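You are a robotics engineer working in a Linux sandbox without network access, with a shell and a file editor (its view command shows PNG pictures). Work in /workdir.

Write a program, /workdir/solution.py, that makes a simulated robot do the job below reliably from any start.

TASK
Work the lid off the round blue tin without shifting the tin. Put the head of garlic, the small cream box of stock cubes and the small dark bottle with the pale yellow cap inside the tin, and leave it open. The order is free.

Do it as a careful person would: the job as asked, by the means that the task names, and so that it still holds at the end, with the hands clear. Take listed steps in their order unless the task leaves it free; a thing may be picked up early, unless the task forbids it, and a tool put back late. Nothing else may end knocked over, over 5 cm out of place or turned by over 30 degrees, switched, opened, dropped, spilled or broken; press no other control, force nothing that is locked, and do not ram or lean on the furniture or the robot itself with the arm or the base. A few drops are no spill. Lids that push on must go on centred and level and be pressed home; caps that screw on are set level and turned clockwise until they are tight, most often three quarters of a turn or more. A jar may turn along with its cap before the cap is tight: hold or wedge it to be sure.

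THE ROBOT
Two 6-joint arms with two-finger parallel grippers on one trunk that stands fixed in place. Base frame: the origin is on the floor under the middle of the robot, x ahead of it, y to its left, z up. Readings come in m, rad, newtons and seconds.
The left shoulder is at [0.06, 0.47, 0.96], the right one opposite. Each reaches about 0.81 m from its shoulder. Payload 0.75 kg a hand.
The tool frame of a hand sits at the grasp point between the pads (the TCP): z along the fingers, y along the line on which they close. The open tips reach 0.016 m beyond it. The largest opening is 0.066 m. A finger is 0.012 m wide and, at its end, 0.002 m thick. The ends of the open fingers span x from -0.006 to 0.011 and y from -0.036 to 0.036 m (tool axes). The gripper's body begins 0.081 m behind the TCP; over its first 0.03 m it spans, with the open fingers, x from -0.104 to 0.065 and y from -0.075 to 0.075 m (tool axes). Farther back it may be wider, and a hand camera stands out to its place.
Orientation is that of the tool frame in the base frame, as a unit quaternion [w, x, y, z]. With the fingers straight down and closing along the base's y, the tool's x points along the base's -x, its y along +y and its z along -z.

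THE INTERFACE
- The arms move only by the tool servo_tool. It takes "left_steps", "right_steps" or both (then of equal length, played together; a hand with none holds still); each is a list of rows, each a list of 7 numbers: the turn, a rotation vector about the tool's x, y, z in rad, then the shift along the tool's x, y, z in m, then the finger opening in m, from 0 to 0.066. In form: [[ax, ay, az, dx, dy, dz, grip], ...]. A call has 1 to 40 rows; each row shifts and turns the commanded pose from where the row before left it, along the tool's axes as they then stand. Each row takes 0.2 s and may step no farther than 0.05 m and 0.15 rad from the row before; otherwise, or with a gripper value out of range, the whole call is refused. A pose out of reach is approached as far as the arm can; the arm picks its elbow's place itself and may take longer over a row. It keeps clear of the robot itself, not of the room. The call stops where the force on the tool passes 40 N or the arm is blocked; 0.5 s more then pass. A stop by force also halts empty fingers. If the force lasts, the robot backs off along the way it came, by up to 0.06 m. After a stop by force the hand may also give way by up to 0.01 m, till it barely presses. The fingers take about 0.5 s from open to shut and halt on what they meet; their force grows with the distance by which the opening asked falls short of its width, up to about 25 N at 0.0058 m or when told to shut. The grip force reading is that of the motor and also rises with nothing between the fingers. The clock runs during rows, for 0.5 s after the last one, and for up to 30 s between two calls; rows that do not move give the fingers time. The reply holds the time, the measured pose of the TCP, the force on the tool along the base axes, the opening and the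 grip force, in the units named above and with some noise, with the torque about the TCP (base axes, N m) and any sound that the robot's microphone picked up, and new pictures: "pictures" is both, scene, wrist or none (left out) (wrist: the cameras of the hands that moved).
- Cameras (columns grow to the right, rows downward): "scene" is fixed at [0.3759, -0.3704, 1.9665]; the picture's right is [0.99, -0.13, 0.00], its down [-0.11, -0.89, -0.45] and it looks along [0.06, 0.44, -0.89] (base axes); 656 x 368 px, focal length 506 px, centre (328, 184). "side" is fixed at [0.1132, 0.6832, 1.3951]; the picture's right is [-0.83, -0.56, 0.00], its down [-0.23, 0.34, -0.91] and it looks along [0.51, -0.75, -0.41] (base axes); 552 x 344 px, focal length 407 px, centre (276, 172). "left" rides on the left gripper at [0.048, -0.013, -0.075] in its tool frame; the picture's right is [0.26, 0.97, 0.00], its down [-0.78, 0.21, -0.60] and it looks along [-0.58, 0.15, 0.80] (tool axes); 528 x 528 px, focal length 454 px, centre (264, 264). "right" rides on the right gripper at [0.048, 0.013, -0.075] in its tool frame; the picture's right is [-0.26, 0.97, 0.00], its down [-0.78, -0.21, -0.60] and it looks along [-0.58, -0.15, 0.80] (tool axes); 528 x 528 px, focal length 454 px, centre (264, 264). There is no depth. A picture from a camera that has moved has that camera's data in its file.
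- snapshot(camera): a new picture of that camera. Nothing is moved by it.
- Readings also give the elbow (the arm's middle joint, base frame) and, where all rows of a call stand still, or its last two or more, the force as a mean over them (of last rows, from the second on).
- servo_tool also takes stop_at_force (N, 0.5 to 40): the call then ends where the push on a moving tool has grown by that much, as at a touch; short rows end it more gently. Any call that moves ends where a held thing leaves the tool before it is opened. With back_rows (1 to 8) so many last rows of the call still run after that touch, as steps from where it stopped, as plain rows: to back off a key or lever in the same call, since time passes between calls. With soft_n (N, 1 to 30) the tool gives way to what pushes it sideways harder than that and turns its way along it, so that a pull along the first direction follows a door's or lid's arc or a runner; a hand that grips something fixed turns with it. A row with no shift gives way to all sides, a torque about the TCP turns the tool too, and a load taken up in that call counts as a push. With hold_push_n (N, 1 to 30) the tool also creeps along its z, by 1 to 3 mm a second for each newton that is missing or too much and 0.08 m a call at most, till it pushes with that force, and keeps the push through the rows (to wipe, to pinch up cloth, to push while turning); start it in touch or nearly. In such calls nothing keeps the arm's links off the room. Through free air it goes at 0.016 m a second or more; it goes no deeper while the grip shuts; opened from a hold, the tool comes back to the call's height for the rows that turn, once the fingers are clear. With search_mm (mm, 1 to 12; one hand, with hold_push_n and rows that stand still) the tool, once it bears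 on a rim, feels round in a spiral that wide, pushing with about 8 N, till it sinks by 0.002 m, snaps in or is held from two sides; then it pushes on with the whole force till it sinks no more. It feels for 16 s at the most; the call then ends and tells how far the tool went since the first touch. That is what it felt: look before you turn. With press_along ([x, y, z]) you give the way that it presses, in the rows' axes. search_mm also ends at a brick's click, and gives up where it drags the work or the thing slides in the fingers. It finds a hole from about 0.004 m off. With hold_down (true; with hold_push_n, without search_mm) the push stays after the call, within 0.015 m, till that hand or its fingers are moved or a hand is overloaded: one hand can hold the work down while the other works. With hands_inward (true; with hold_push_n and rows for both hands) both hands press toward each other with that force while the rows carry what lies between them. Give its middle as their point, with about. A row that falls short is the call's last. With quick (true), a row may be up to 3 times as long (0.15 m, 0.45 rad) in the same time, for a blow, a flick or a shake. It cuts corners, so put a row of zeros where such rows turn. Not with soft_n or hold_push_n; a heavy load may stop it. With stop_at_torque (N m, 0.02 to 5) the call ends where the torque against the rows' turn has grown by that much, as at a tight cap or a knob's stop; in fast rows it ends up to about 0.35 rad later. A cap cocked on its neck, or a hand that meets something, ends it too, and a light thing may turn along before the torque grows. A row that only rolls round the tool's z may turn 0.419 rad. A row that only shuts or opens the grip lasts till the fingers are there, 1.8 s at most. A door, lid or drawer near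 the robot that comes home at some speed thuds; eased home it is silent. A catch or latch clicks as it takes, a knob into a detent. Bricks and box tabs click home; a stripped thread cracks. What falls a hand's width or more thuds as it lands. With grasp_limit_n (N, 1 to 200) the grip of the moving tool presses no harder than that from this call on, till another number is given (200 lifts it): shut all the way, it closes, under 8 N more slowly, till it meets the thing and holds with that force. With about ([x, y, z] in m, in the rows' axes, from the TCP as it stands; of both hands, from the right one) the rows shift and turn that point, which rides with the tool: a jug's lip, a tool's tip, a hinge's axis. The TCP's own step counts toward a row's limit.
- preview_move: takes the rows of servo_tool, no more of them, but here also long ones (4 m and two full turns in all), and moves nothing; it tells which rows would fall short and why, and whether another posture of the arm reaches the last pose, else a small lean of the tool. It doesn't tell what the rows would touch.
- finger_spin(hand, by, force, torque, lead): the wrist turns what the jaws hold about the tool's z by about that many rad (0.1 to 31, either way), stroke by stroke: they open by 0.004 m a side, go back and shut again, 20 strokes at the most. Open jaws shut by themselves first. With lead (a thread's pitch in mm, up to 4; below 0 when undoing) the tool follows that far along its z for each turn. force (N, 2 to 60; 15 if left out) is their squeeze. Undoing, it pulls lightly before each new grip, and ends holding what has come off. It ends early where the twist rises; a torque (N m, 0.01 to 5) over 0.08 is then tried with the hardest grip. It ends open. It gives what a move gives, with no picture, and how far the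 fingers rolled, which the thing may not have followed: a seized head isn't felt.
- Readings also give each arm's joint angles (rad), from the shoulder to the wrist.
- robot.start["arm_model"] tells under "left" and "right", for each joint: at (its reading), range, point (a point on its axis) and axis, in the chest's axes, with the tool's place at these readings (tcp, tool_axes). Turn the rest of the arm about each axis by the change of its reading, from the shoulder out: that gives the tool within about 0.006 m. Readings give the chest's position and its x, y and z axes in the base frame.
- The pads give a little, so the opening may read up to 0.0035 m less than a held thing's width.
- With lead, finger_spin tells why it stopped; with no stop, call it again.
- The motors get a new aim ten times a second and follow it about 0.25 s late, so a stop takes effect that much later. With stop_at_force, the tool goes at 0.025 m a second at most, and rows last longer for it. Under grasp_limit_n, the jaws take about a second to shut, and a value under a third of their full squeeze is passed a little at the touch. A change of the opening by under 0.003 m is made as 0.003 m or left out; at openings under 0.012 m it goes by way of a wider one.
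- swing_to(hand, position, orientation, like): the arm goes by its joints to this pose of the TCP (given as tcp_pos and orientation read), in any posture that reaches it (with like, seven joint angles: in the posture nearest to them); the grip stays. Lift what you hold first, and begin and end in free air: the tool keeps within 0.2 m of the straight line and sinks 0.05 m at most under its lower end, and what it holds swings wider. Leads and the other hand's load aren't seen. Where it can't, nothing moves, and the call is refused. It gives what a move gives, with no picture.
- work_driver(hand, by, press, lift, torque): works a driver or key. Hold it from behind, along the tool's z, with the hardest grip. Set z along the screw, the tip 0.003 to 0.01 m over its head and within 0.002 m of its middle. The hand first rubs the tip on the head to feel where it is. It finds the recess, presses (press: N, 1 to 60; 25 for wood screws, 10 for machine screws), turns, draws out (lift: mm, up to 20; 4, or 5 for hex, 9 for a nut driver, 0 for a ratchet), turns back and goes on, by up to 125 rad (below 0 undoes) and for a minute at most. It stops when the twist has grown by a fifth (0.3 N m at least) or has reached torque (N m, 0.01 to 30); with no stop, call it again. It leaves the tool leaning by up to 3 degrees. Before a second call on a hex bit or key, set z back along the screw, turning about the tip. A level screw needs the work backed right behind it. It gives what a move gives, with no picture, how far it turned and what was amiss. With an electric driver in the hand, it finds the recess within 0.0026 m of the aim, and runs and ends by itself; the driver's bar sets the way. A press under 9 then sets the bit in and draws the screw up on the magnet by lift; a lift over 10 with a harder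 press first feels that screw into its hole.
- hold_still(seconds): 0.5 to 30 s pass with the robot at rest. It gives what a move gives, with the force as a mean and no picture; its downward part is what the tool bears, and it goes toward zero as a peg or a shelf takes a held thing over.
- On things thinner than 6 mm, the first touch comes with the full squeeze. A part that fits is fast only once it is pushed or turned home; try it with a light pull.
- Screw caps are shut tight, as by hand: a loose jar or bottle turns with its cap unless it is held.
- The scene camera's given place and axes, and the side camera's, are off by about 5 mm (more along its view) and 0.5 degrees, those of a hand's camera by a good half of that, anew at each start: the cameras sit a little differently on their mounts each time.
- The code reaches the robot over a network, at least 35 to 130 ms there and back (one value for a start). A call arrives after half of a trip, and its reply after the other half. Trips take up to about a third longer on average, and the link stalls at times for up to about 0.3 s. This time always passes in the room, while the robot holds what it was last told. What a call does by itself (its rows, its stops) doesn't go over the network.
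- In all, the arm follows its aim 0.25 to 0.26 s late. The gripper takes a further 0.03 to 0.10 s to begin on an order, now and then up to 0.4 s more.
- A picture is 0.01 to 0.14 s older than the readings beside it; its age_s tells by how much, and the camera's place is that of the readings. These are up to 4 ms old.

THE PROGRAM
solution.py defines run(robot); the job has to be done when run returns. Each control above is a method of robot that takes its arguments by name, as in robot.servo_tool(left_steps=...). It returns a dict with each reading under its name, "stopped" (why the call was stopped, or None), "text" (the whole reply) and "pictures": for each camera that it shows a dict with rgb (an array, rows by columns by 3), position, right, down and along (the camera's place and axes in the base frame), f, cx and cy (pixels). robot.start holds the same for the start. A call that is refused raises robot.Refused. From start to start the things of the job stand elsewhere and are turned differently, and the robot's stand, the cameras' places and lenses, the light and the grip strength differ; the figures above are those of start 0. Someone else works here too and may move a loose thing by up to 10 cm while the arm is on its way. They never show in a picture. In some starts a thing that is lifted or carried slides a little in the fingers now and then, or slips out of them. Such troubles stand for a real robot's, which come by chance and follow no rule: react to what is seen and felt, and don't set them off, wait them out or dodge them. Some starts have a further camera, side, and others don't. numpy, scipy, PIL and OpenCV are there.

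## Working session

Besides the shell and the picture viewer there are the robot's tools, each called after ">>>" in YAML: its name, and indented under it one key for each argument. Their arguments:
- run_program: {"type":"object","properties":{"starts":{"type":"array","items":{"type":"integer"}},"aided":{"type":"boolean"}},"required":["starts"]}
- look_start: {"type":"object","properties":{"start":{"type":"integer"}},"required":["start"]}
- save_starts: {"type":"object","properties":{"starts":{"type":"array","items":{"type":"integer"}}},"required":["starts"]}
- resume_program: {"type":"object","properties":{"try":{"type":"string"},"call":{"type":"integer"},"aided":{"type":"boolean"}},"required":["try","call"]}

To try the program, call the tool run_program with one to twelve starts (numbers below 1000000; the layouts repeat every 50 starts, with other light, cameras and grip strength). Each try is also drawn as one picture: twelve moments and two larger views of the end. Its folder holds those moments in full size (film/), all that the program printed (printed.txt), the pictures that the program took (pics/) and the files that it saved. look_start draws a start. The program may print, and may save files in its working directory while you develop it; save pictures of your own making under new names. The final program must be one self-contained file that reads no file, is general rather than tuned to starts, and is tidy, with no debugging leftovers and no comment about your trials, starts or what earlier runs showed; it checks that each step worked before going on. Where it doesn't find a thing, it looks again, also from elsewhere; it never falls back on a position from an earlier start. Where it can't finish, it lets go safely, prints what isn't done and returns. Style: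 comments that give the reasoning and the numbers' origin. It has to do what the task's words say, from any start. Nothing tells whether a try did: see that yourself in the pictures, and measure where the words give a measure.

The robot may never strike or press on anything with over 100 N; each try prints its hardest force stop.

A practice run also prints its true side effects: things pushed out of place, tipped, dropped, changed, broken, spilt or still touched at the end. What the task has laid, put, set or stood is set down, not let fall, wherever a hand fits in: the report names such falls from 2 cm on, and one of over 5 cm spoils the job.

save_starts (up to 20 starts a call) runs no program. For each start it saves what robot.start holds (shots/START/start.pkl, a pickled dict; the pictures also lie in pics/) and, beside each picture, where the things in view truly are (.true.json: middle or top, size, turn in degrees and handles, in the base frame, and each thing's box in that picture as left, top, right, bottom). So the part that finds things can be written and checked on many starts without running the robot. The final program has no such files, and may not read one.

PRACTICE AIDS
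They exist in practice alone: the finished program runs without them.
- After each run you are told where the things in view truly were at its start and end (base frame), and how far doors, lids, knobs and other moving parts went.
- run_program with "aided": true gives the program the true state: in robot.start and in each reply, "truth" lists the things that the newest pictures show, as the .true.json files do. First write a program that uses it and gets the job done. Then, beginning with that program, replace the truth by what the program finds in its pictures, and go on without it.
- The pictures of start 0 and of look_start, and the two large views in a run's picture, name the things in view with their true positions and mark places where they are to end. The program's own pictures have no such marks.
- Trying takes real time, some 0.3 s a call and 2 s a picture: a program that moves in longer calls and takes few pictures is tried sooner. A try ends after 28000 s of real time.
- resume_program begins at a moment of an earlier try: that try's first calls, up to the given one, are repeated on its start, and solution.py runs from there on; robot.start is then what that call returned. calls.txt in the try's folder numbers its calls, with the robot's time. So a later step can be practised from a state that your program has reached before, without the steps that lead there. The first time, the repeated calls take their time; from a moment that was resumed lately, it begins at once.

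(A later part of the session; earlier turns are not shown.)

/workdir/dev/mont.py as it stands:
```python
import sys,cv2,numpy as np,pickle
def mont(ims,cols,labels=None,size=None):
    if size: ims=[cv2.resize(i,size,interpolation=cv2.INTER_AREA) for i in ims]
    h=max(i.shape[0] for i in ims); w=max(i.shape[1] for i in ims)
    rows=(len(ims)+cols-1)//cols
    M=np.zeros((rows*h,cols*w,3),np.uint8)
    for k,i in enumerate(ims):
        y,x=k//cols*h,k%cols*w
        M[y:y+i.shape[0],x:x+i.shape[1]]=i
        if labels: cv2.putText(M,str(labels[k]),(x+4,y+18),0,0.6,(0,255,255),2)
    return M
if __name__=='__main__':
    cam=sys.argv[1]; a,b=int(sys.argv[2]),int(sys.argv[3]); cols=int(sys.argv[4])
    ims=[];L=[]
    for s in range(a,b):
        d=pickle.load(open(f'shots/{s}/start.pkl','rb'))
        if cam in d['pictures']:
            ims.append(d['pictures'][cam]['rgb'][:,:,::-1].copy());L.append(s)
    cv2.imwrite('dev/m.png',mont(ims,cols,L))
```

View /workdir/dev/m1.png

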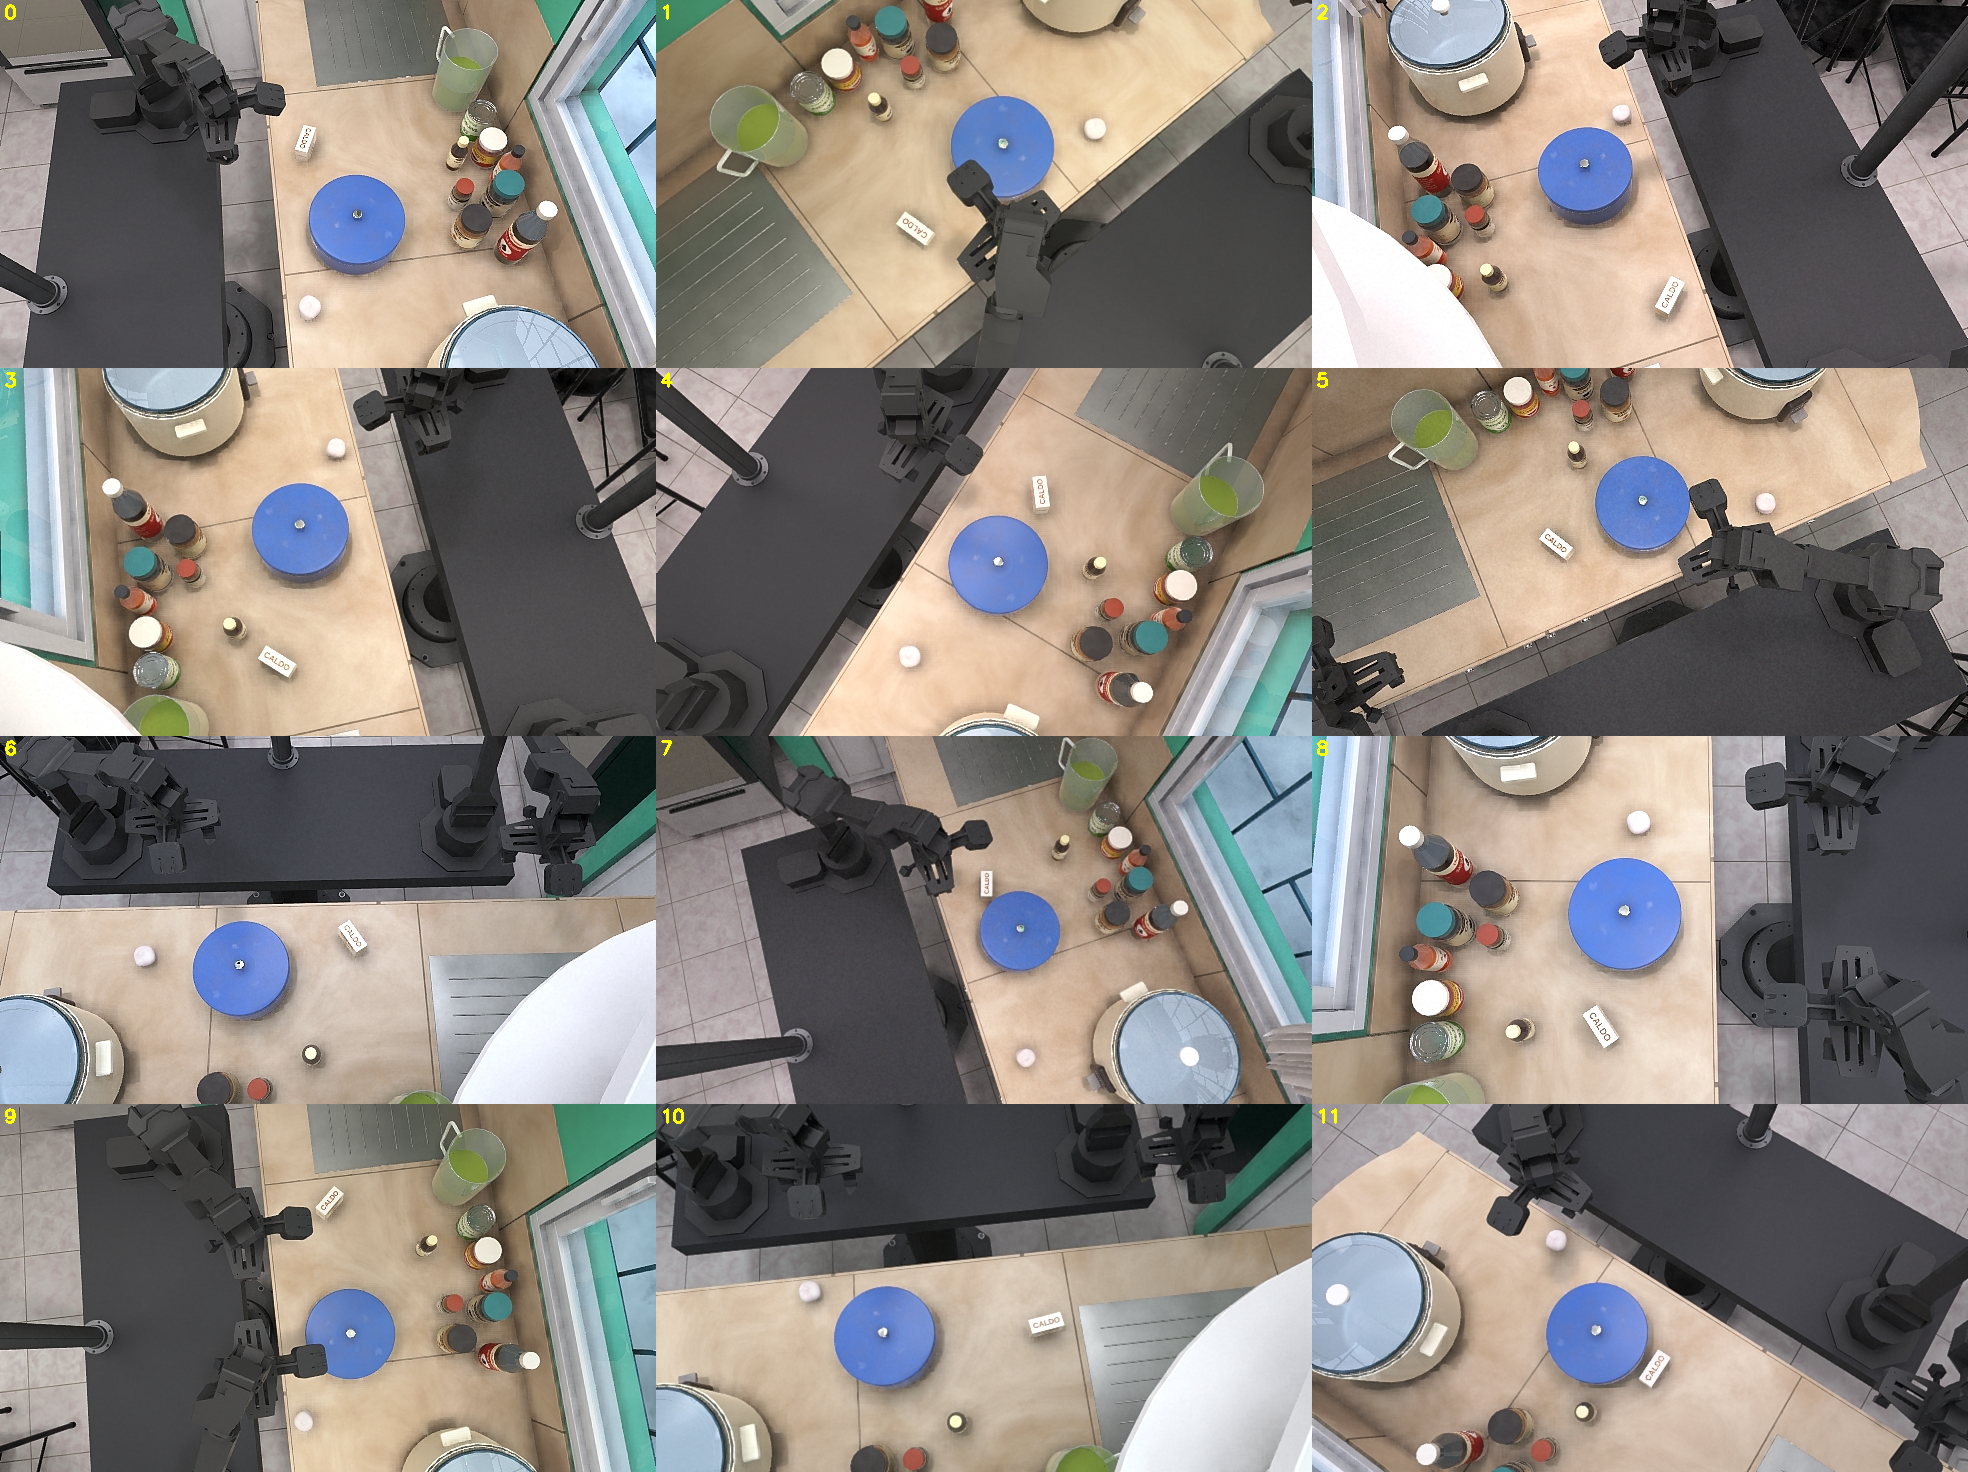

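View /workdir/dev/m2.png

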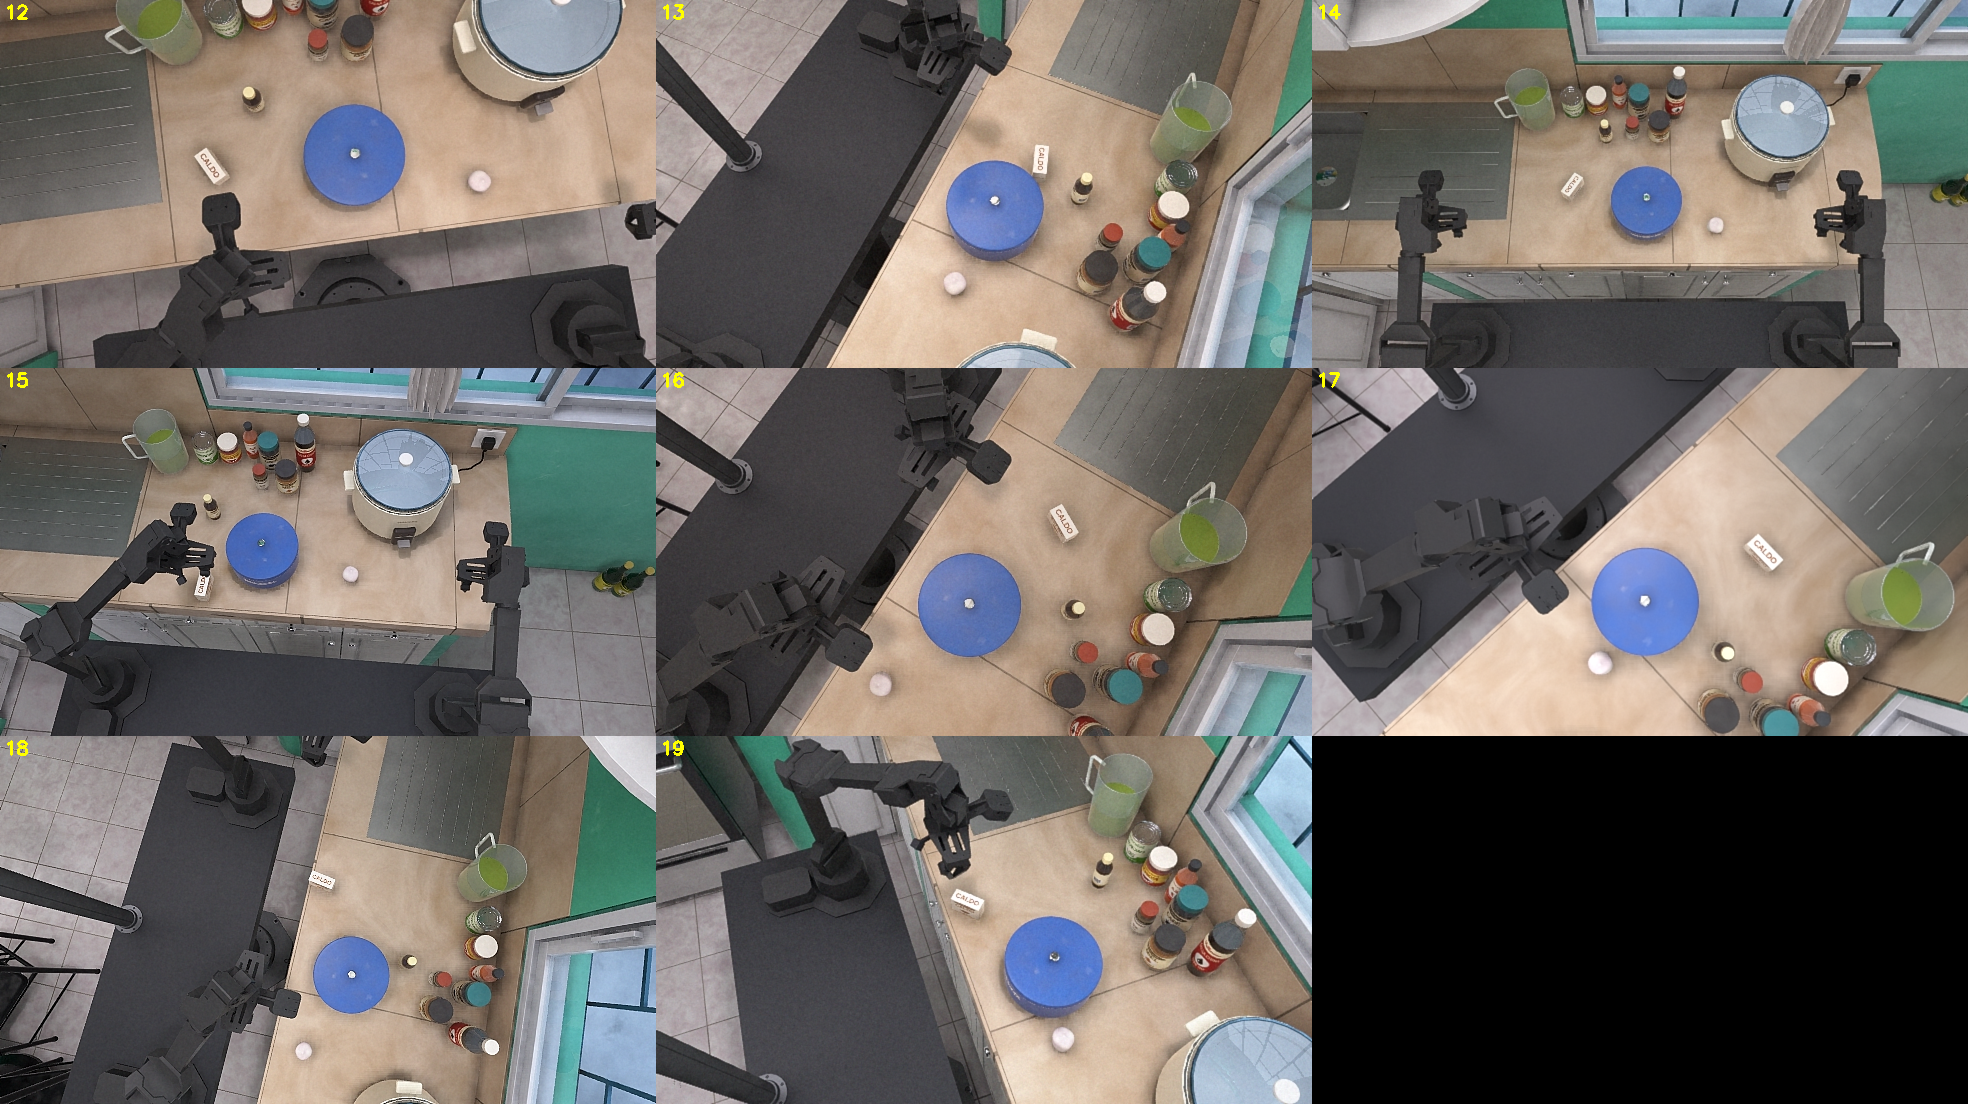

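```bash
cd /workdir; python3 dev/mont.py side 0 12 3; cp dev/m.png dev/m1.png; python3 dev/mont.py left 0 8 4; cp dev/m.png dev/m3.png
```

```text
(no output)
```

View /workdir/dev/m1.png

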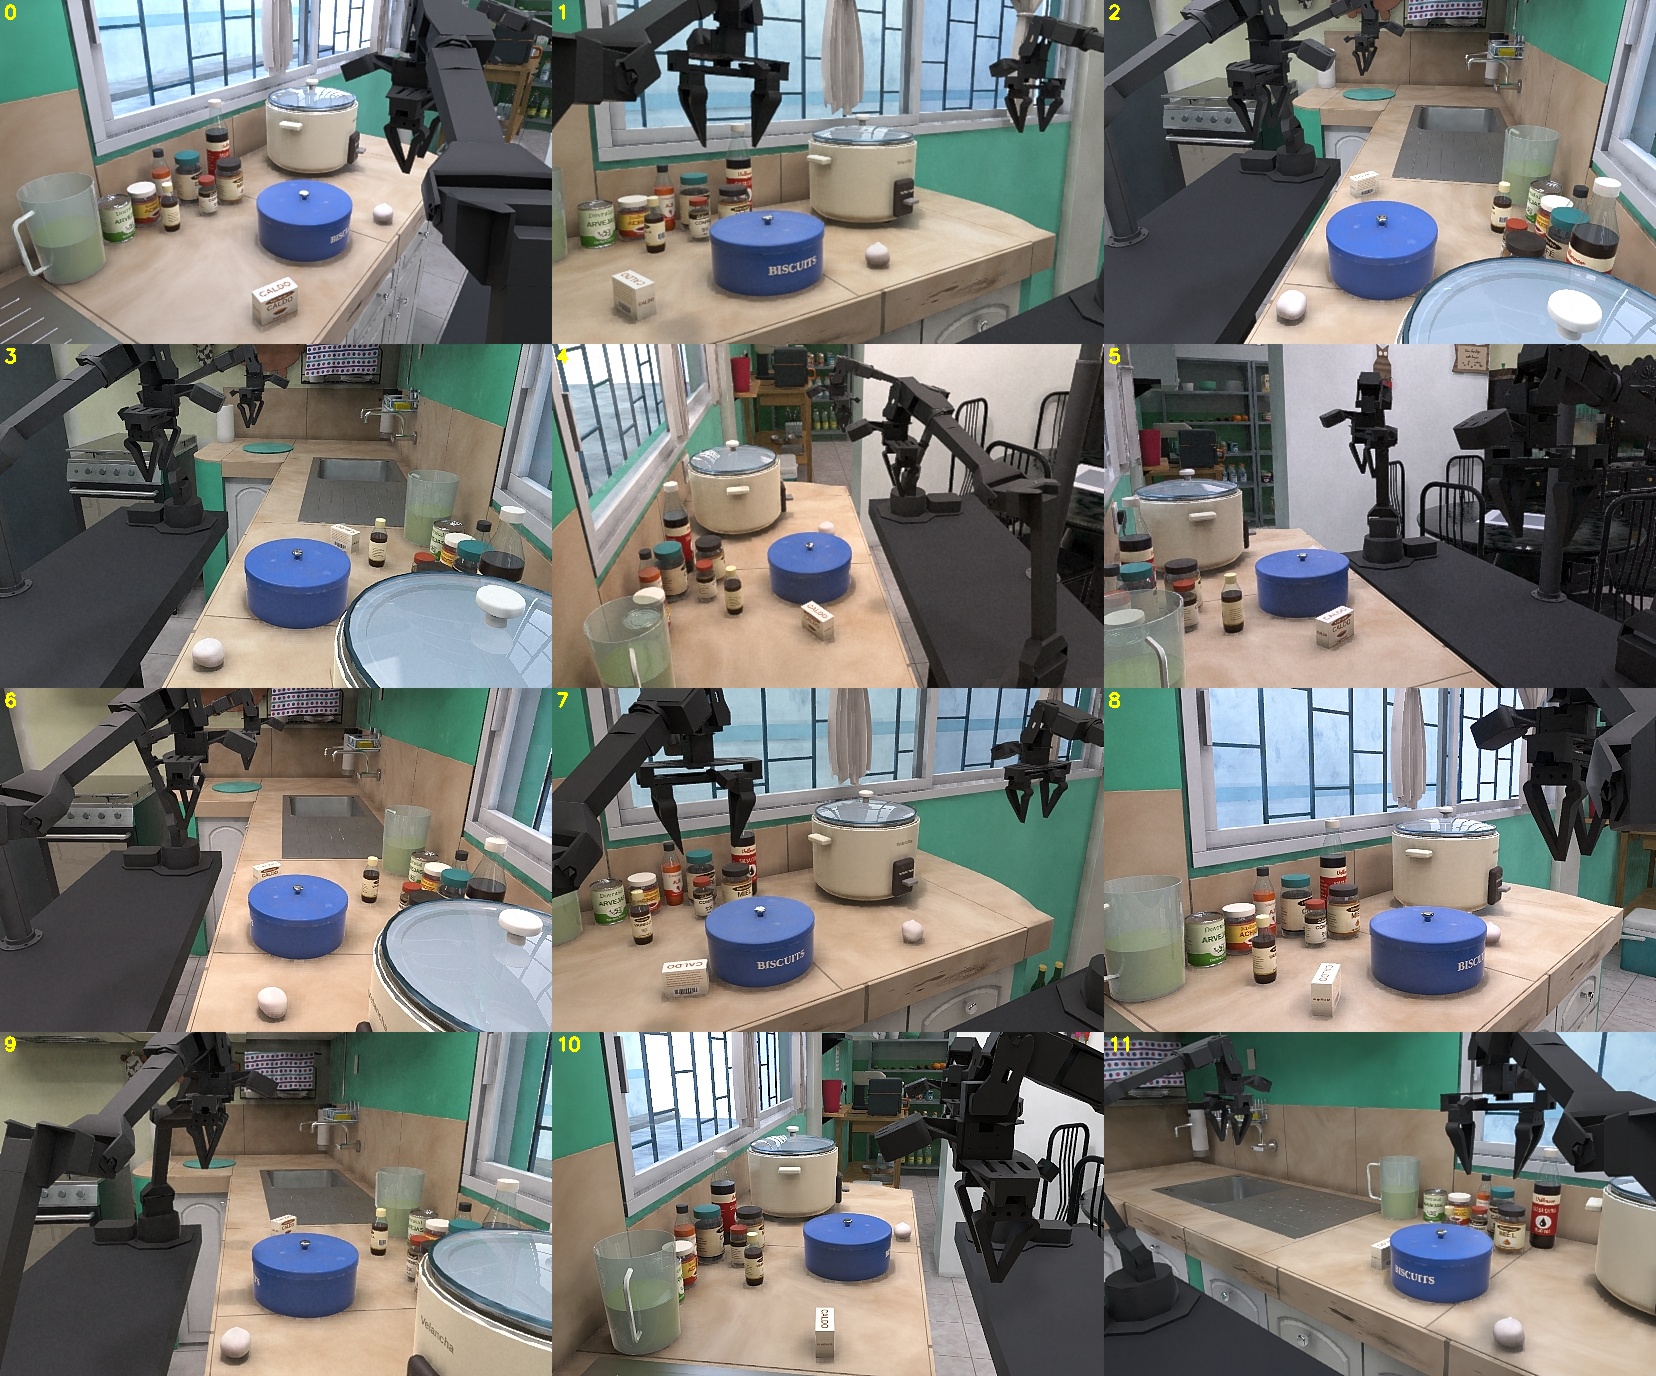

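```bash
cd /workdir; cat > dev/lib0.py <<'E'
import numpy as np, cv2, time, pickle
from scipy.spatial.transform import Rotation as Rot
np.set_printoptions(precision=4,suppress=True,linewidth=200)
def q2R(q): return Rot.from_quat([q[1],q[2],q[3],q[0]]).as_matrix()
def rv(R): return Rot.from_matrix(R).as_rotvec()
def Rv(v): return Rot.from_rotvec(v).as_matrix()
def toolR(head,tilt,roll=0.):
    return Rv([0,0,head])@Rv([0,-tilt,0])@np.diag([-1.,1,-1])@Rv([0,0,roll])
SH={'left':np.array([.06,.47,.96]),'right':np.array([.06,-.47,.96])}
def heading(h,p): return np.arctan2(p[1]-SH[h][1],p[0]-SH[h][0])
class B:
    def __init__(s,robot):
        s.r=robot; s.last=robot.start; s.grip={h:robot.start[h+'_width'] for h in SH}
        s.cmd={h:s.pose(h) for h in SH}
    def pose(s,h): return np.array(s.last[h+'_tcp_pos']),q2R(s.last[h+'_orientation'])
    def rows(s,h,p,R,g,step=.03,astep=.1,frm=None):
        p0,R0=frm or s.cmd[h]
        w=rv(R0.T@R); n=int(max(1,np.ceil(np.linalg.norm(p-p0)/step),np.ceil(np.linalg.norm(w)/astep)))
        out=[];Rk=R0
        for k in range(n):
            out.append([*map(float,w/n),*map(float,Rk.T@(p-p0)/n),float(g)]);Rk=Rk@Rv(w/n)
        return out
    def go(s,h,p,R=None,g=None,step=.03,astep=.1,wait=0,**kw):
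        p=np.array(p,float)
        if R is None: R=s.cmd[h][1]
        if g is None: g=s.grip[h]
        s.grip[h]=g
        rows=s.rows(h,p,R,g,step,astep)+[[0,0,0,0,0,0,g]]*wait
        for i in range(0,len(rows),40):
            s.last=s.r.servo_tool(**{h+'_steps':rows[i:i+40]},**kw)
        s.cmd[h]=(p,R)
        s.show(h)
        return s.last
    def show(s,h):
        p,R=s.pose(h);pc,Rc=s.cmd[h];L=s.last
        print(f"t={L['clock']:.1f} {h} p={p} err={(p-pc)*1000} aerr={np.degrees(rv(R@Rc.T))} F={L[h+'_ft_force']} T={L[h+'_wrist_torque']} w={L[h+'_width']} gf={L[h+'_grasp_force']} q={L[h+'_joint angles']} stop={L['stopped']}")
def truth(d,name):
    t=d['truth']
    if isinstance(t,dict): t=t['things']
    for o in t:
        if o['name']==name: return o
E
cat dev/lib0.py > solution.py; cat >> solution.py <<'E'
def run(robot):
    import os
    print(os.getcwd(), os.listdir('.'))
    b=B(robot)
    print(robot.start['truth'])
    h='left'
    for i in range(3):
        b.go(h,b.cmd[h][0],wait=2)
    k=np.array(truth(robot.start,'lid')['handles'][0])
    R=toolR(heading(h,k),np.radians(25))
    r=b.go(h,k-R[:,2]*0.10,R,pictures='both')
    print(r['text'])
    print({k:v for k,v in r.items() if k not in('pictures','text')})
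    for i in range(3):
        b.go(h,b.cmd[h][0],wait=2)
    r=b.go(h,k-R[:,2]*0.05,R,pictures='both')
    r=b.go(h,k-R[:,2]*0.02+[0,0,0.01],R,pictures='both')
    r=robot.snapshot(camera='side')
    print(r['text'])
    print(r.keys())
    print(robot.preview_move(left_steps=[[0,0,0,-0.3,0,0,0.066]]))
E
```

```text
(no output)
```

>>> run_program:
  starts: [1]
  aided: true

```text
start 1: the program ran to its end; ended at 11 s after 11 calls; force stops 0; side effects: none; picture: runs/002_start1/film.png
truly, at the start (base frame, m): biscuit tin middle [0.44, 0.08, 0.952], turned -90.0 degrees; bottle of vanilla essence middle [0.662, 0.217, 0.965], turned -179.0 degrees; head of garlic middle [0.357, -0.103, 0.933], turned 124.0 degrees; box of stock cubes middle [0.425, 0.311, 0.935], turned 15.0 degrees; lid middle [0.44, 0.08, 0.998], turned -90.0 degrees; rice cooker lever middle [0.483, -0.312, 0.974], slid to -0.0 (shut 0.0, open 0.016); rice cooker lid middle [0.64, -0.29, 1.135], turned -90.0 degrees; rice cooker pot middle [0.64, -0.29, 1.033], turned -90.0 degrees; rice cooker middle [0.634, -0.291, 1.005], turned -82.0 degrees
truly, at the end (base frame, m): biscuit tin middle [0.44, 0.08, 0.952], turned -90.0 degrees; bottle of vanilla essence middle [0.662, 0.217, 0.965], turned -179.0 degrees; head of garlic middle [0.357, -0.103, 0.933], turned 124.0 degrees; box of stock cubes middle [0.425, 0.311, 0.935], turned 15.0 degrees; lid middle [0.44, 0.08, 0.998], turned -90.0 degrees; cumin jar middle [0.68, 0.12, 0.955], turned -75.0 degrees; jar of honey middle [0.68, 0.04, 0.962], turned -75.0 degrees; rice cooker lever middle [0.483, -0.312, 0.974], slid to -0.0 (shut 0.0, open 0.016); third counter drawer middle [0.471, -0.003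, 0.731], slid to 0.0 (shut 0.0, open 0.37); jar of instant coffee middle [0.76, 0.1, 0.972], turned -75.0 degrees; bottle of soy sauce middle [0.76, -0.01, 1.027], turned -75.0 degrees; bottle of chilli sauce middle [0.79, 0.16, 0.985], turned -75.0 degrees; jar of annatto paste middle [0.775, 0.23, 0.952], turned -75.0 degrees; rice cooker lid middle [0.64, -0.29, 1.135], turned -90.0 degrees; tin of peas middle [0.77, 0.305, 0.952], turned -75.0 degrees; rice cooker pot middle [0.64, -0.29, 1.033], turned -90.0 degrees
truly, parts that move: rice cooker lever slides from 0 (shut) to 16 (open) mm: -0 at the start, -0 to -0 on the way, -0 at the end; third counter drawer slides from 0 (shut) to 370 (open) mm: 0 at the start, 0 to 0 on the way, 0 at the end
eaches the last pose from here)', 'truth': [{'name': 'biscuit tin', 'centre': [0.44, 0.08, 0.952], 'size': [0.196, 0.196, 0.085], 'yaw': -90.0, 'tilt': 0, 'foot_top_z': [0.91, 0.995]}, {'name': 'bottle of vanilla essence', 'centre': [0.662, 0.217, 0.965], 'size': [0.038, 0.038, 0.11], 'yaw': -179.0, 'tilt': 0, 'foot_top_z': [0.91, 1.02]}, {'name': 'head of garlic', 'centre': [0.357, -0.103, 0.933], 'size': [0.048, 0.046, 0.046], 'yaw': 124.0, 'tilt': 0, 'foot_top_z': [0.91, 0.956]}, {'name': 'box of stock cubes', 'centre': [0.425, 0.311, 0.935], 'size': [0.07, 0.03, 0.05], 'yaw': 15.0, 'tilt': 0, 'foot_top_z': [0.91, 0.96]}, {'name': 'lid', 'centre': [0.44, 0.08, 0.998], 'size': [0.202, 0.202, 0.034], 'yaw': -90.0, 'tilt': 0, 'foot_top_z': [0.981, 1.015], 'handles': [[0.44, 0.08, 1.01]]}, {'name': 'cumin jar', 'centre': [0.68, 0.12, 0.955], 'size': [0.042, 0.042, 0.09], 'yaw': -75.0, 'tilt': 0, 'foot_top_z': [0.91, 1.0]}, {'name': 'jar of honey', 'centre': [0.68, 0.04, 0.962], 'size': [0.068, 0.068, 0.105], 'yaw': -75.0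, 'tilt': 0, 'foot_top_z': [0.91, 1.015]}, {'name': 'rice cooker lever', 'centre': [0.483, -0.312, 0.974], 'moves': 'slides', 'axis': [0.0, 0.0, -1.0], 'now': -0.0, 'shut_open': [0.0, 0.016]}, {'name': 'third counter drawer', 'centre': [0.471, -0.003, 0.731], 'handles': [[0.268, -0.003, 0.76]], 'moves': 'slides', 'axis': [-1.0, 0.0, 0.0], 'now': 0.0, 'shut_open': [0.0, 0.37]}, {'name': 'jar of instant coffee', 'centre': [0.76, 0.1, 0.972], 'size': [0.066, 0.066, 0.125], 'yaw': -75.0, 'tilt': 0, 'foot_top_z': [0.91, 1.035]}, {'name': 'bottle of soy sauce', 'centre': [0.76, -0.01, 1.027], 'size': [0.06, 0.06, 0.235], 'yaw': -75.0, 'tilt': 0, 'foot_top_z': [0.91, 1.145]}, {'name': 'bottle of chilli sauce', 'centre': [0.79, 0.16, 0.985], 'size': [0.044, 0.044, 0.15], 'yaw': -75.0, 'tilt': 0, 'foot_top_z': [0.91, 1.06]}, {'name': 'jar of annatto paste', 'centre': [0.775, 0.23, 0.952], 'size': [0.066, 0.066, 0.085], 'yaw': -75.0, 'tilt': 0, 'foot_top_z': [0.91, 0.995]}, {'name': 'rice cooker lid', 'centre': [0.64, -0.29, 1.135], 'size': [0.25, 0.25, 0.058], 'yaw': -90.0, 'tilt': 0, 'foot_top_z': [1.106, 1.164], 'handles': [[0.64, -0.29, 1.158]]}, {'name': 'tin of peas', 'centre': [0.77, 0.305, 0.952], 'size': [0.066, 0.066, 0.085], 'yaw': -75.0, 'tilt': 0, 'foot_top_z': [0.91, 0.995]}, {'name': 'rice cooker pot', 'centre': [0.64, -0.29, 1.033], 'size': [0.252, 0.252, 0.161], 'yaw': -90.0, 'tilt': 0, 'foot_top_z': [0.952, 1.113]}], 'pictures': {}}
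```

```bash
cd /workdir; ls -R runs/002_start1 | head -60; cut -c1-900 runs/002_start1/printed.txt; cat runs/002_start1/calls.txt | cut -c1-200
```

```text
runs/002_start1:
calls.txt
film
film.png
pics
printed.txt
solution.py

runs/002_start1/film:
00_0s.png
01_0s.png
02_6s.png
03_6s.png
04_6s.png
05_10s.png
06_10s.png
07_11s.png
08_11s.png
09_11s.png
10_11s.png
11_11s.png

runs/002_start1/pics:
000_left.json
000_left.png
000_right.json
000_right.png
000_scene.json
000_scene.png
000_side.json
000_side.png
004_left.json
004_left.png
004_scene.json
004_scene.png
008_left.json
008_left.png
008_scene.json
008_scene.png
009_left.json
009_left.png
009_scene.json
009_scene.png
010_side.json
010_side.png
/workdir/runs/002_start1 ['.link', 'solution.py', 'printed.txt', 'pics']
[{'name': 'biscuit tin', 'centre': [0.44, 0.08, 0.952], 'size': [0.196, 0.196, 0.085], 'yaw': -90.0, 'tilt': 0, 'foot_top_z': [0.91, 0.995]}, {'name': 'bottle of vanilla essence', 'centre': [0.662, 0.217, 0.965], 'size': [0.038, 0.038, 0.11], 'yaw': -179.0, 'tilt': 0, 'foot_top_z': [0.91, 1.02]}, {'name': 'head of garlic', 'centre': [0.357, -0.103, 0.933], 'size': [0.048, 0.046, 0.046], 'yaw': 124.0, 'tilt': 0, 'foot_top_z': [0.91, 0.956]}, {'name': 'box of stock cubes', 'centre': [0.425, 0.311, 0.935], 'size': [0.07, 0.03, 0.05], 'yaw': 15.0, 'tilt': 0, 'foot_top_z': [0.91, 0.96]}, {'name': 'lid', 'centre': [0.44, 0.08, 0.998], 'size': [0.202, 0.202, 0.034], 'yaw': -90.0, 'tilt': 0, 'foot_top_z': [0.981, 1.015], 'handles': [[0.44, 0.08, 1.01]]}, {'name': 'rice cooker lever', 'centre': [0.483, -0.312, 0.974], 'moves': 'slides', 'axis': [0.0, 0.0, -1.0], 'now': -0.0, 'shut_open': [0.0, 0.
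t=1.2 left p=[0.2902 0.204  1.1827] err=[0.1 0.  0.1] aerr=[-0.1142 -0.0003  0.1149] F=[-2.7, 3.9, -4.8] T=[-0.19, 0.05, -0.05] w=0.0659 gf=0.1 q=[0.857, 0.077, 0.0, 1.054, 0.0, 2.019, 0.855] stop=None
t=2.3 left p=[0.2902 0.204  1.1828] err=[0.1 0.  0.2] aerr=[-0.1142 -0.0003  0.1149] F=[-2.1, 5.0, -4.3] T=[-0.15, -0.02, -0.09] w=0.0659 gf=0.0 q=[0.857, 0.077, 0.0, 1.054, 0.0, 2.019, 0.855] stop=None
t=3.5 left p=[0.2901 0.204  1.1828] err=[0.  0.  0.2] aerr=[-0.1146  0.0001  0.0003] F=[-2.0, 2.7, -4.5] T=[-0.16, 0.0, -0.1] w=0.0659 gf=0.1 q=[0.857, 0.077, 0.0, 1.054, 0.0, 2.019, 0.855] stop=None
t=6.0 left p=[0.4062 0.1112 1.107 ] err=[-4.307   0.9308  6.3692] aerr=[-0.2608 -0.4333  0.424 ] F=[0.4, -1.1, 6.7] T=[0.35, 0.16, 0.08] w=0.0659 gf=0.0 q=[0.806, 0.194, 0.0, 1.229, -0.009, 1.276, 0.014] stop=None
clock: 6.0
left_tcp_pos: [0.4062, 0.1112, 1.107]
left_orientation: [0.204, 0.376, 0.9, -0.084]
left_ft_force: [0.4, -1.1, 6.7]
left_wrist_torque: [0.35, 0.16, 0.08]
left_width: 0.0659
left_grasp_force: 0.0
left_joint angles: [0.806, 0.194, 0.0, 1.229, -0.009, 1.276, 0.014]
left_elbow: [0.14, 0.386, 1.243]
right_tcp_pos: [0.3006, -0.4704, 1.1583]
right_orientation: [-0.003, -0.001, 1.0, -0.001]
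right_ft_force: [-0.6, -0.6, 0.2]
right_wrist_torque: [-0.04, 0.07, -0.05]
right_width: 0.0659
right_grasp_force: 0.0
right_joint angles: [0.0, -0.337, 0.0, 1.583, -0.002, 1.901, -0.003]
right_elbow: [0.0173, -0.47, 1.263]
left joints allow a turn about the tool's z of: [2.967, -2.967]
chest position: [0.0002, 0.0, 0.96]
chest axes: [[1.0, 0.0, 0.0], [0.0, 1.0, 0.0], [0.0, 0.0, 1.0]]
{'stopped': None, 'clock': 6.0, 'left_tcp_pos': [0.4062, 0.1112, 1.107], 'left_orientation': [0.204, 0.376, 0.9, -0.084], 'left_ft_force': [0.4, -1.1, 6.7], 'left_wrist_torque': [0.35, 0.16, 0.08], 'left_width': 0.0659, 'left_grasp_force': 0.0, 'left_joint angles': [0.806, 0.194, 0.0, 1.229, -0.009, 1.276, 0.014], 'left_elbow': [0.14, 0.386, 1.243], 'right_tcp_pos': [0.3006, -0.4704, 1.1583], 'right_orientation': [-0.003, -0.001, 1.0, -0.001], 'right_ft_force': [-0.6, -0.6, 0.2], 'right_wrist_torque': [-0.04, 0.07, -0.05], 'right_width': 0.0659, 'right_grasp_force': 0.0, 'right_joint angles': [0.0, -0.337, 0.0, 1.583, -0.002, 1.901, -0.003], 'right_elbow': [0.0173, -0.47, 1.263], "left joints allow a turn about the tool's z of": [2.967, -2.967], 'chest position': [0.0002, 0.0, 0.96], 'chest axes': [[1.0, 0.0, 0.0], [0.0, 1.0, 0.0], [0.0, 0.0, 1.0]], 'truth': [{'name': 'biscuit tin', 'cen
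t=7.2 left p=[0.4066 0.1111 1.1065] err=[-3.907   0.8308  5.8692] aerr=[-0.2608 -0.4333  0.424 ] F=[-0.1, -0.2, 5.9] T=[0.33, 0.2, 0.05] w=0.0659 gf=0.1 q=[0.806, 0.195, 0.0, 1.229, -0.007, 1.274, 0.014] stop=None
t=8.3 left p=[0.4071 0.1112 1.106 ] err=[-3.407   0.9308  5.3692] aerr=[-0.2174 -0.3303  0.4144] F=[-1.2, 0.2, 4.2] T=[0.34, 0.18, 0.04] w=0.0659 gf=0.1 q=[0.805, 0.195, 0.0, 1.23, -0.007, 1.274, 0.014] stop=None
t=9.5 left p=[0.4072 0.1113 1.1057] err=[-3.307   1.0308  5.0692] aerr=[-0.2174 -0.3303  0.4144] F=[-2.6, 0.9, 4.1] T=[0.33, 0.18, 0.07] w=0.0659 gf=0.0 q=[0.805, 0.195, 0.0, 1.23, -0.007, 1.274, 0.012] stop=None
t=10.4 left p=[0.4222 0.0962 1.063 ] err=[-3.0535  1.0654  7.6846] aerr=[-0.2608 -0.4333  0.424 ] F=[1.1, -3.5, 7.6] T=[0.33, 0.21, 0.07] w=0.0659 gf=0.0 q=[0.803, 0.26, 0.0, 1.281, -0.007, 1.155, 0.012] stop=None
t=11.2 left p=[0.4299 0.0892 1.0412] err=[-4.2014  3.1462  3.0738] aerr=[0.2387 0.1114 0.3523] F=[-11.8, 10.5, -3.3] T=[0.35, 0.24, 0.03] w=0.0659 gf=0.1 q=[0.803, 0.307, 0.0, 1.283, -0.007, 1.121, 0.01] stop=None
taken
dict_keys(['stopped', 'text', 'taken', 'truth', 'pictures'])
{'stopped': None, 'text': 'left hand would fall short: row 1 (row 1: the arm is stretched; short by 0.215 m and 0.0 rad; no clear posture reaches the last pose from here)', 'left hand would fall short': 'row 1 (row 1: the arm is stretched; short by 0.215 m and 0.0 rad; no clear posture reaches the last pose from here)', 'truth': [{'name': 'biscuit tin', 'centre': [0.44, 0.08, 0.952], 'size': [0.196, 0.196, 0.085], 'yaw': -90.0, 'tilt': 0, 'foot_top_z': [0.91, 0.995]}, {'name': 'bottle of vanilla essence', 'centre': [0.662, 0.217, 0.965], 'size': [0.038, 0.038, 0.11], 'yaw': -179.0, 'tilt': 0, 'foot_top_z': [0.91, 1.02]}, {'name': 'head of garlic', 'centre':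 [0.357, -0.103, 0.933], 'size': [0.048, 0.046, 0.046], 'yaw': 124.0, 'tilt': 0, 'foot_top_z': [0.91, 0.956]}, {'name': 'box of stock cubes', 'centre': [0.425, 0.311, 0.935], 'size': [0.07, 0.03, 0.05], 'yaw': 15.0, 'tilt': 0, 'foot_to
1 1.2 s servo_tool
2 2.3 s servo_tool
3 3.5 s servo_tool
4 6.0 s servo_tool
5 7.2 s servo_tool
6 8.3 s servo_tool
7 9.5 s servo_tool
8 10.4 s servo_tool
9 11.2 s servo_tool
10 11.3 s snapshot
11 11.3 s preview_move
```

View /workdir/runs/002_start1/film.png

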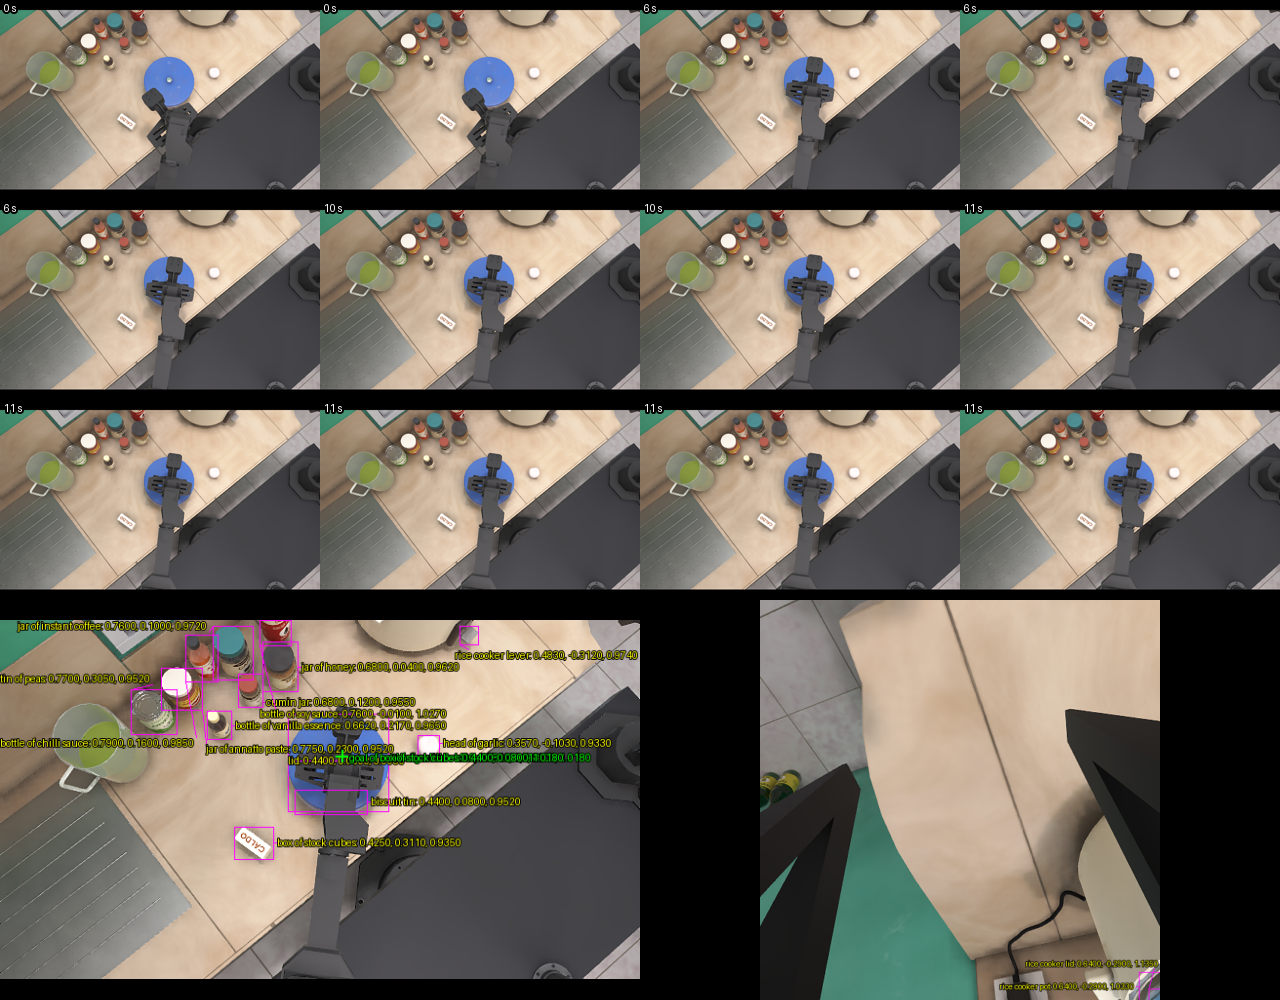

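```bash
cd /workdir; cat > dev/mp.py <<'E'
import sys,cv2,glob,os
sys.path.insert(0,'/workdir/dev')
from mont import mont
cols=int(sys.argv[1]); sc=float(sys.argv[2])
fs=sys.argv[3:]
ims=[cv2.imread(f) for f in fs]
ims=[cv2.resize(i,None,fx=sc,fy=sc,interpolation=cv2.INTER_AREA if sc<1 else cv2.INTER_CUBIC) for i in ims]
cv2.imwrite('/workdir/dev/m.png',mont(ims,cols,[os.path.basename(f)[:-4] for f in fs]))
E
python3 dev/mp.py 2 1 runs/002_start1/pics/{004_left,008_left,009_left,010_side}.png
```

```text
(no output)
```

View /workdir/dev/m.png

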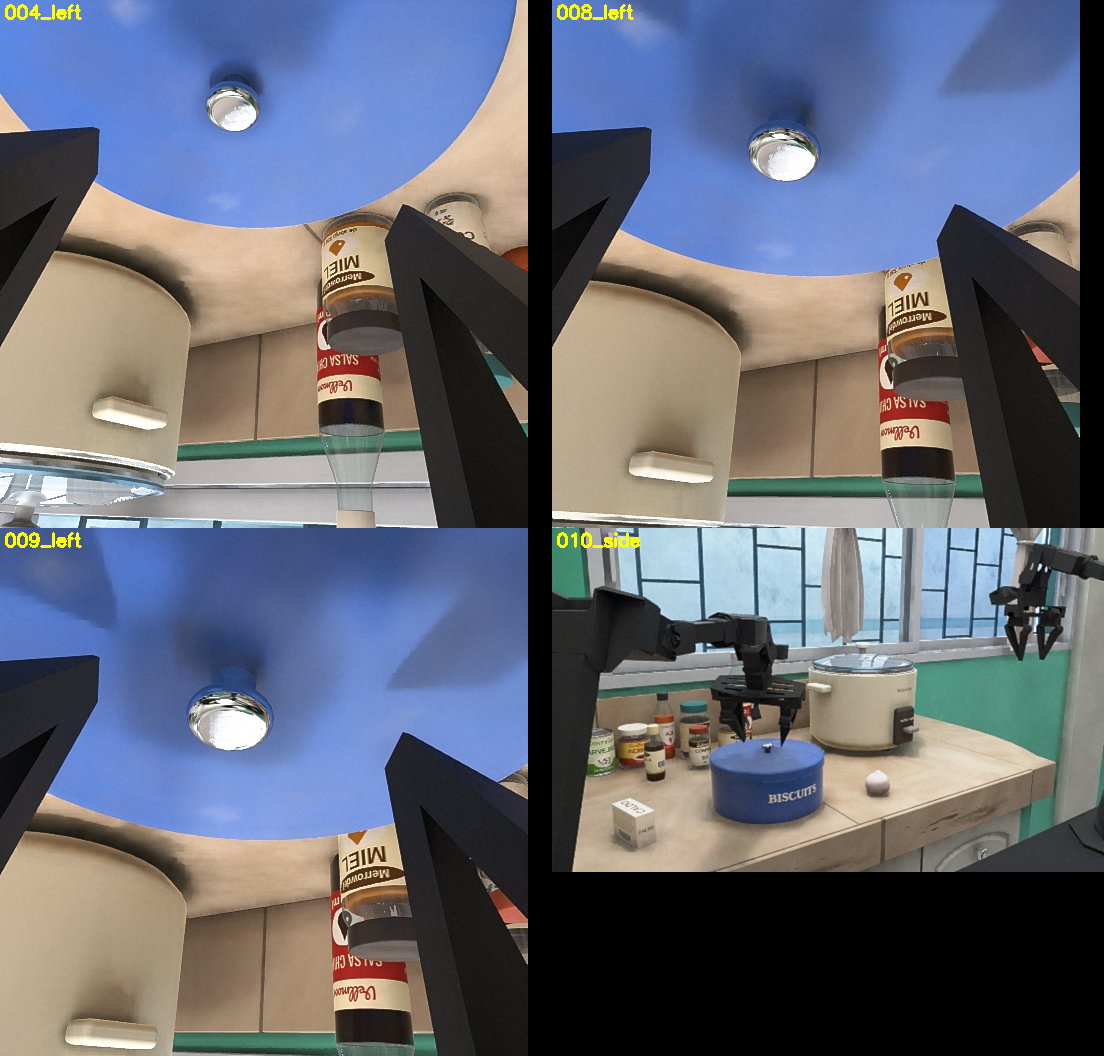

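```bash
cd /workdir; python3 - <<'E'
import json,numpy as np
for n in ('004','008','009'):
    c=json.load(open(f'runs/002_start1/pics/{n}_left.json'))
    for z in (0.997,1.01,1.015):
        d=np.array([.44,.08,z])-c['position']
        print(n,z,c['cx']+c['f']*d@c['right']/(d@c['along']),c['cy']+c['f']*d@c['down']/(d@c['along']),d@c['along'])
E
cat dev/lib0.py > solution.py; cat >> solution.py <<'E'
def tr(robot,cam='side'):
    r=robot.snapshot(camera=cam)
    for n in('biscuit tin','lid'):
        o=truth(r,n)
        if o: print('      ',n,o['centre'],o['yaw'],o['tilt'],o['foot_top_z'])
def run(robot):
    b=B(robot)
    h='left'
    k=np.array(truth(robot.start,'lid')['handles'][0])
    R=toolR(heading(h,k),np.radians(15))
    r=b.go(h,k+[0,0,0.06],R,g=0.045)
    tgt=k+[0,0,0.004]
    r=b.go(h,tgt+[0,0,0.02],R,wait=2)
    e=b.pose(h)[0]-b.cmd[h][0]
    r=b.go(h,tgt-e,R,step=0.005,wait=2,pictures='wrist')
    r=b.go(h,b.cmd[h][0],R,g=0.0,wait=3,pictures='wrist')
    tr(robot)
    for i in range(8):
        r=b.go(h,b.cmd[h][0]+[0,0,0.005],R,step=0.002,wait=2)
        print(r['text'].split('\n')[-1])
        tr(robot)
    robot.snapshot(camera='left')
E
```

```text
004 0.997 271.1008827367148 66.12955671895702 0.18267507999999996
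004 1.01 267.7467792366333 88.3746486499719 0.17647927999999996
004 1.015 266.39317119239996 97.352050623942 0.17409628000000002
008 0.997 271.4370744388468 100.75752356313984 0.14277384000000004
008 1.01 267.10946796308934 131.09422034900186 0.13658714000000002
008 1.015 265.3387645889609 143.50692276535023 0.13420764000000007
009 0.997 271.1106449747213 131.67230236177755 0.12358996000000001
009 1.01 266.2223692586051 168.19575836251664 0.11725896000000001
009 1.015 264.1987303695153 183.31566775784395 0.11482396000000006
```

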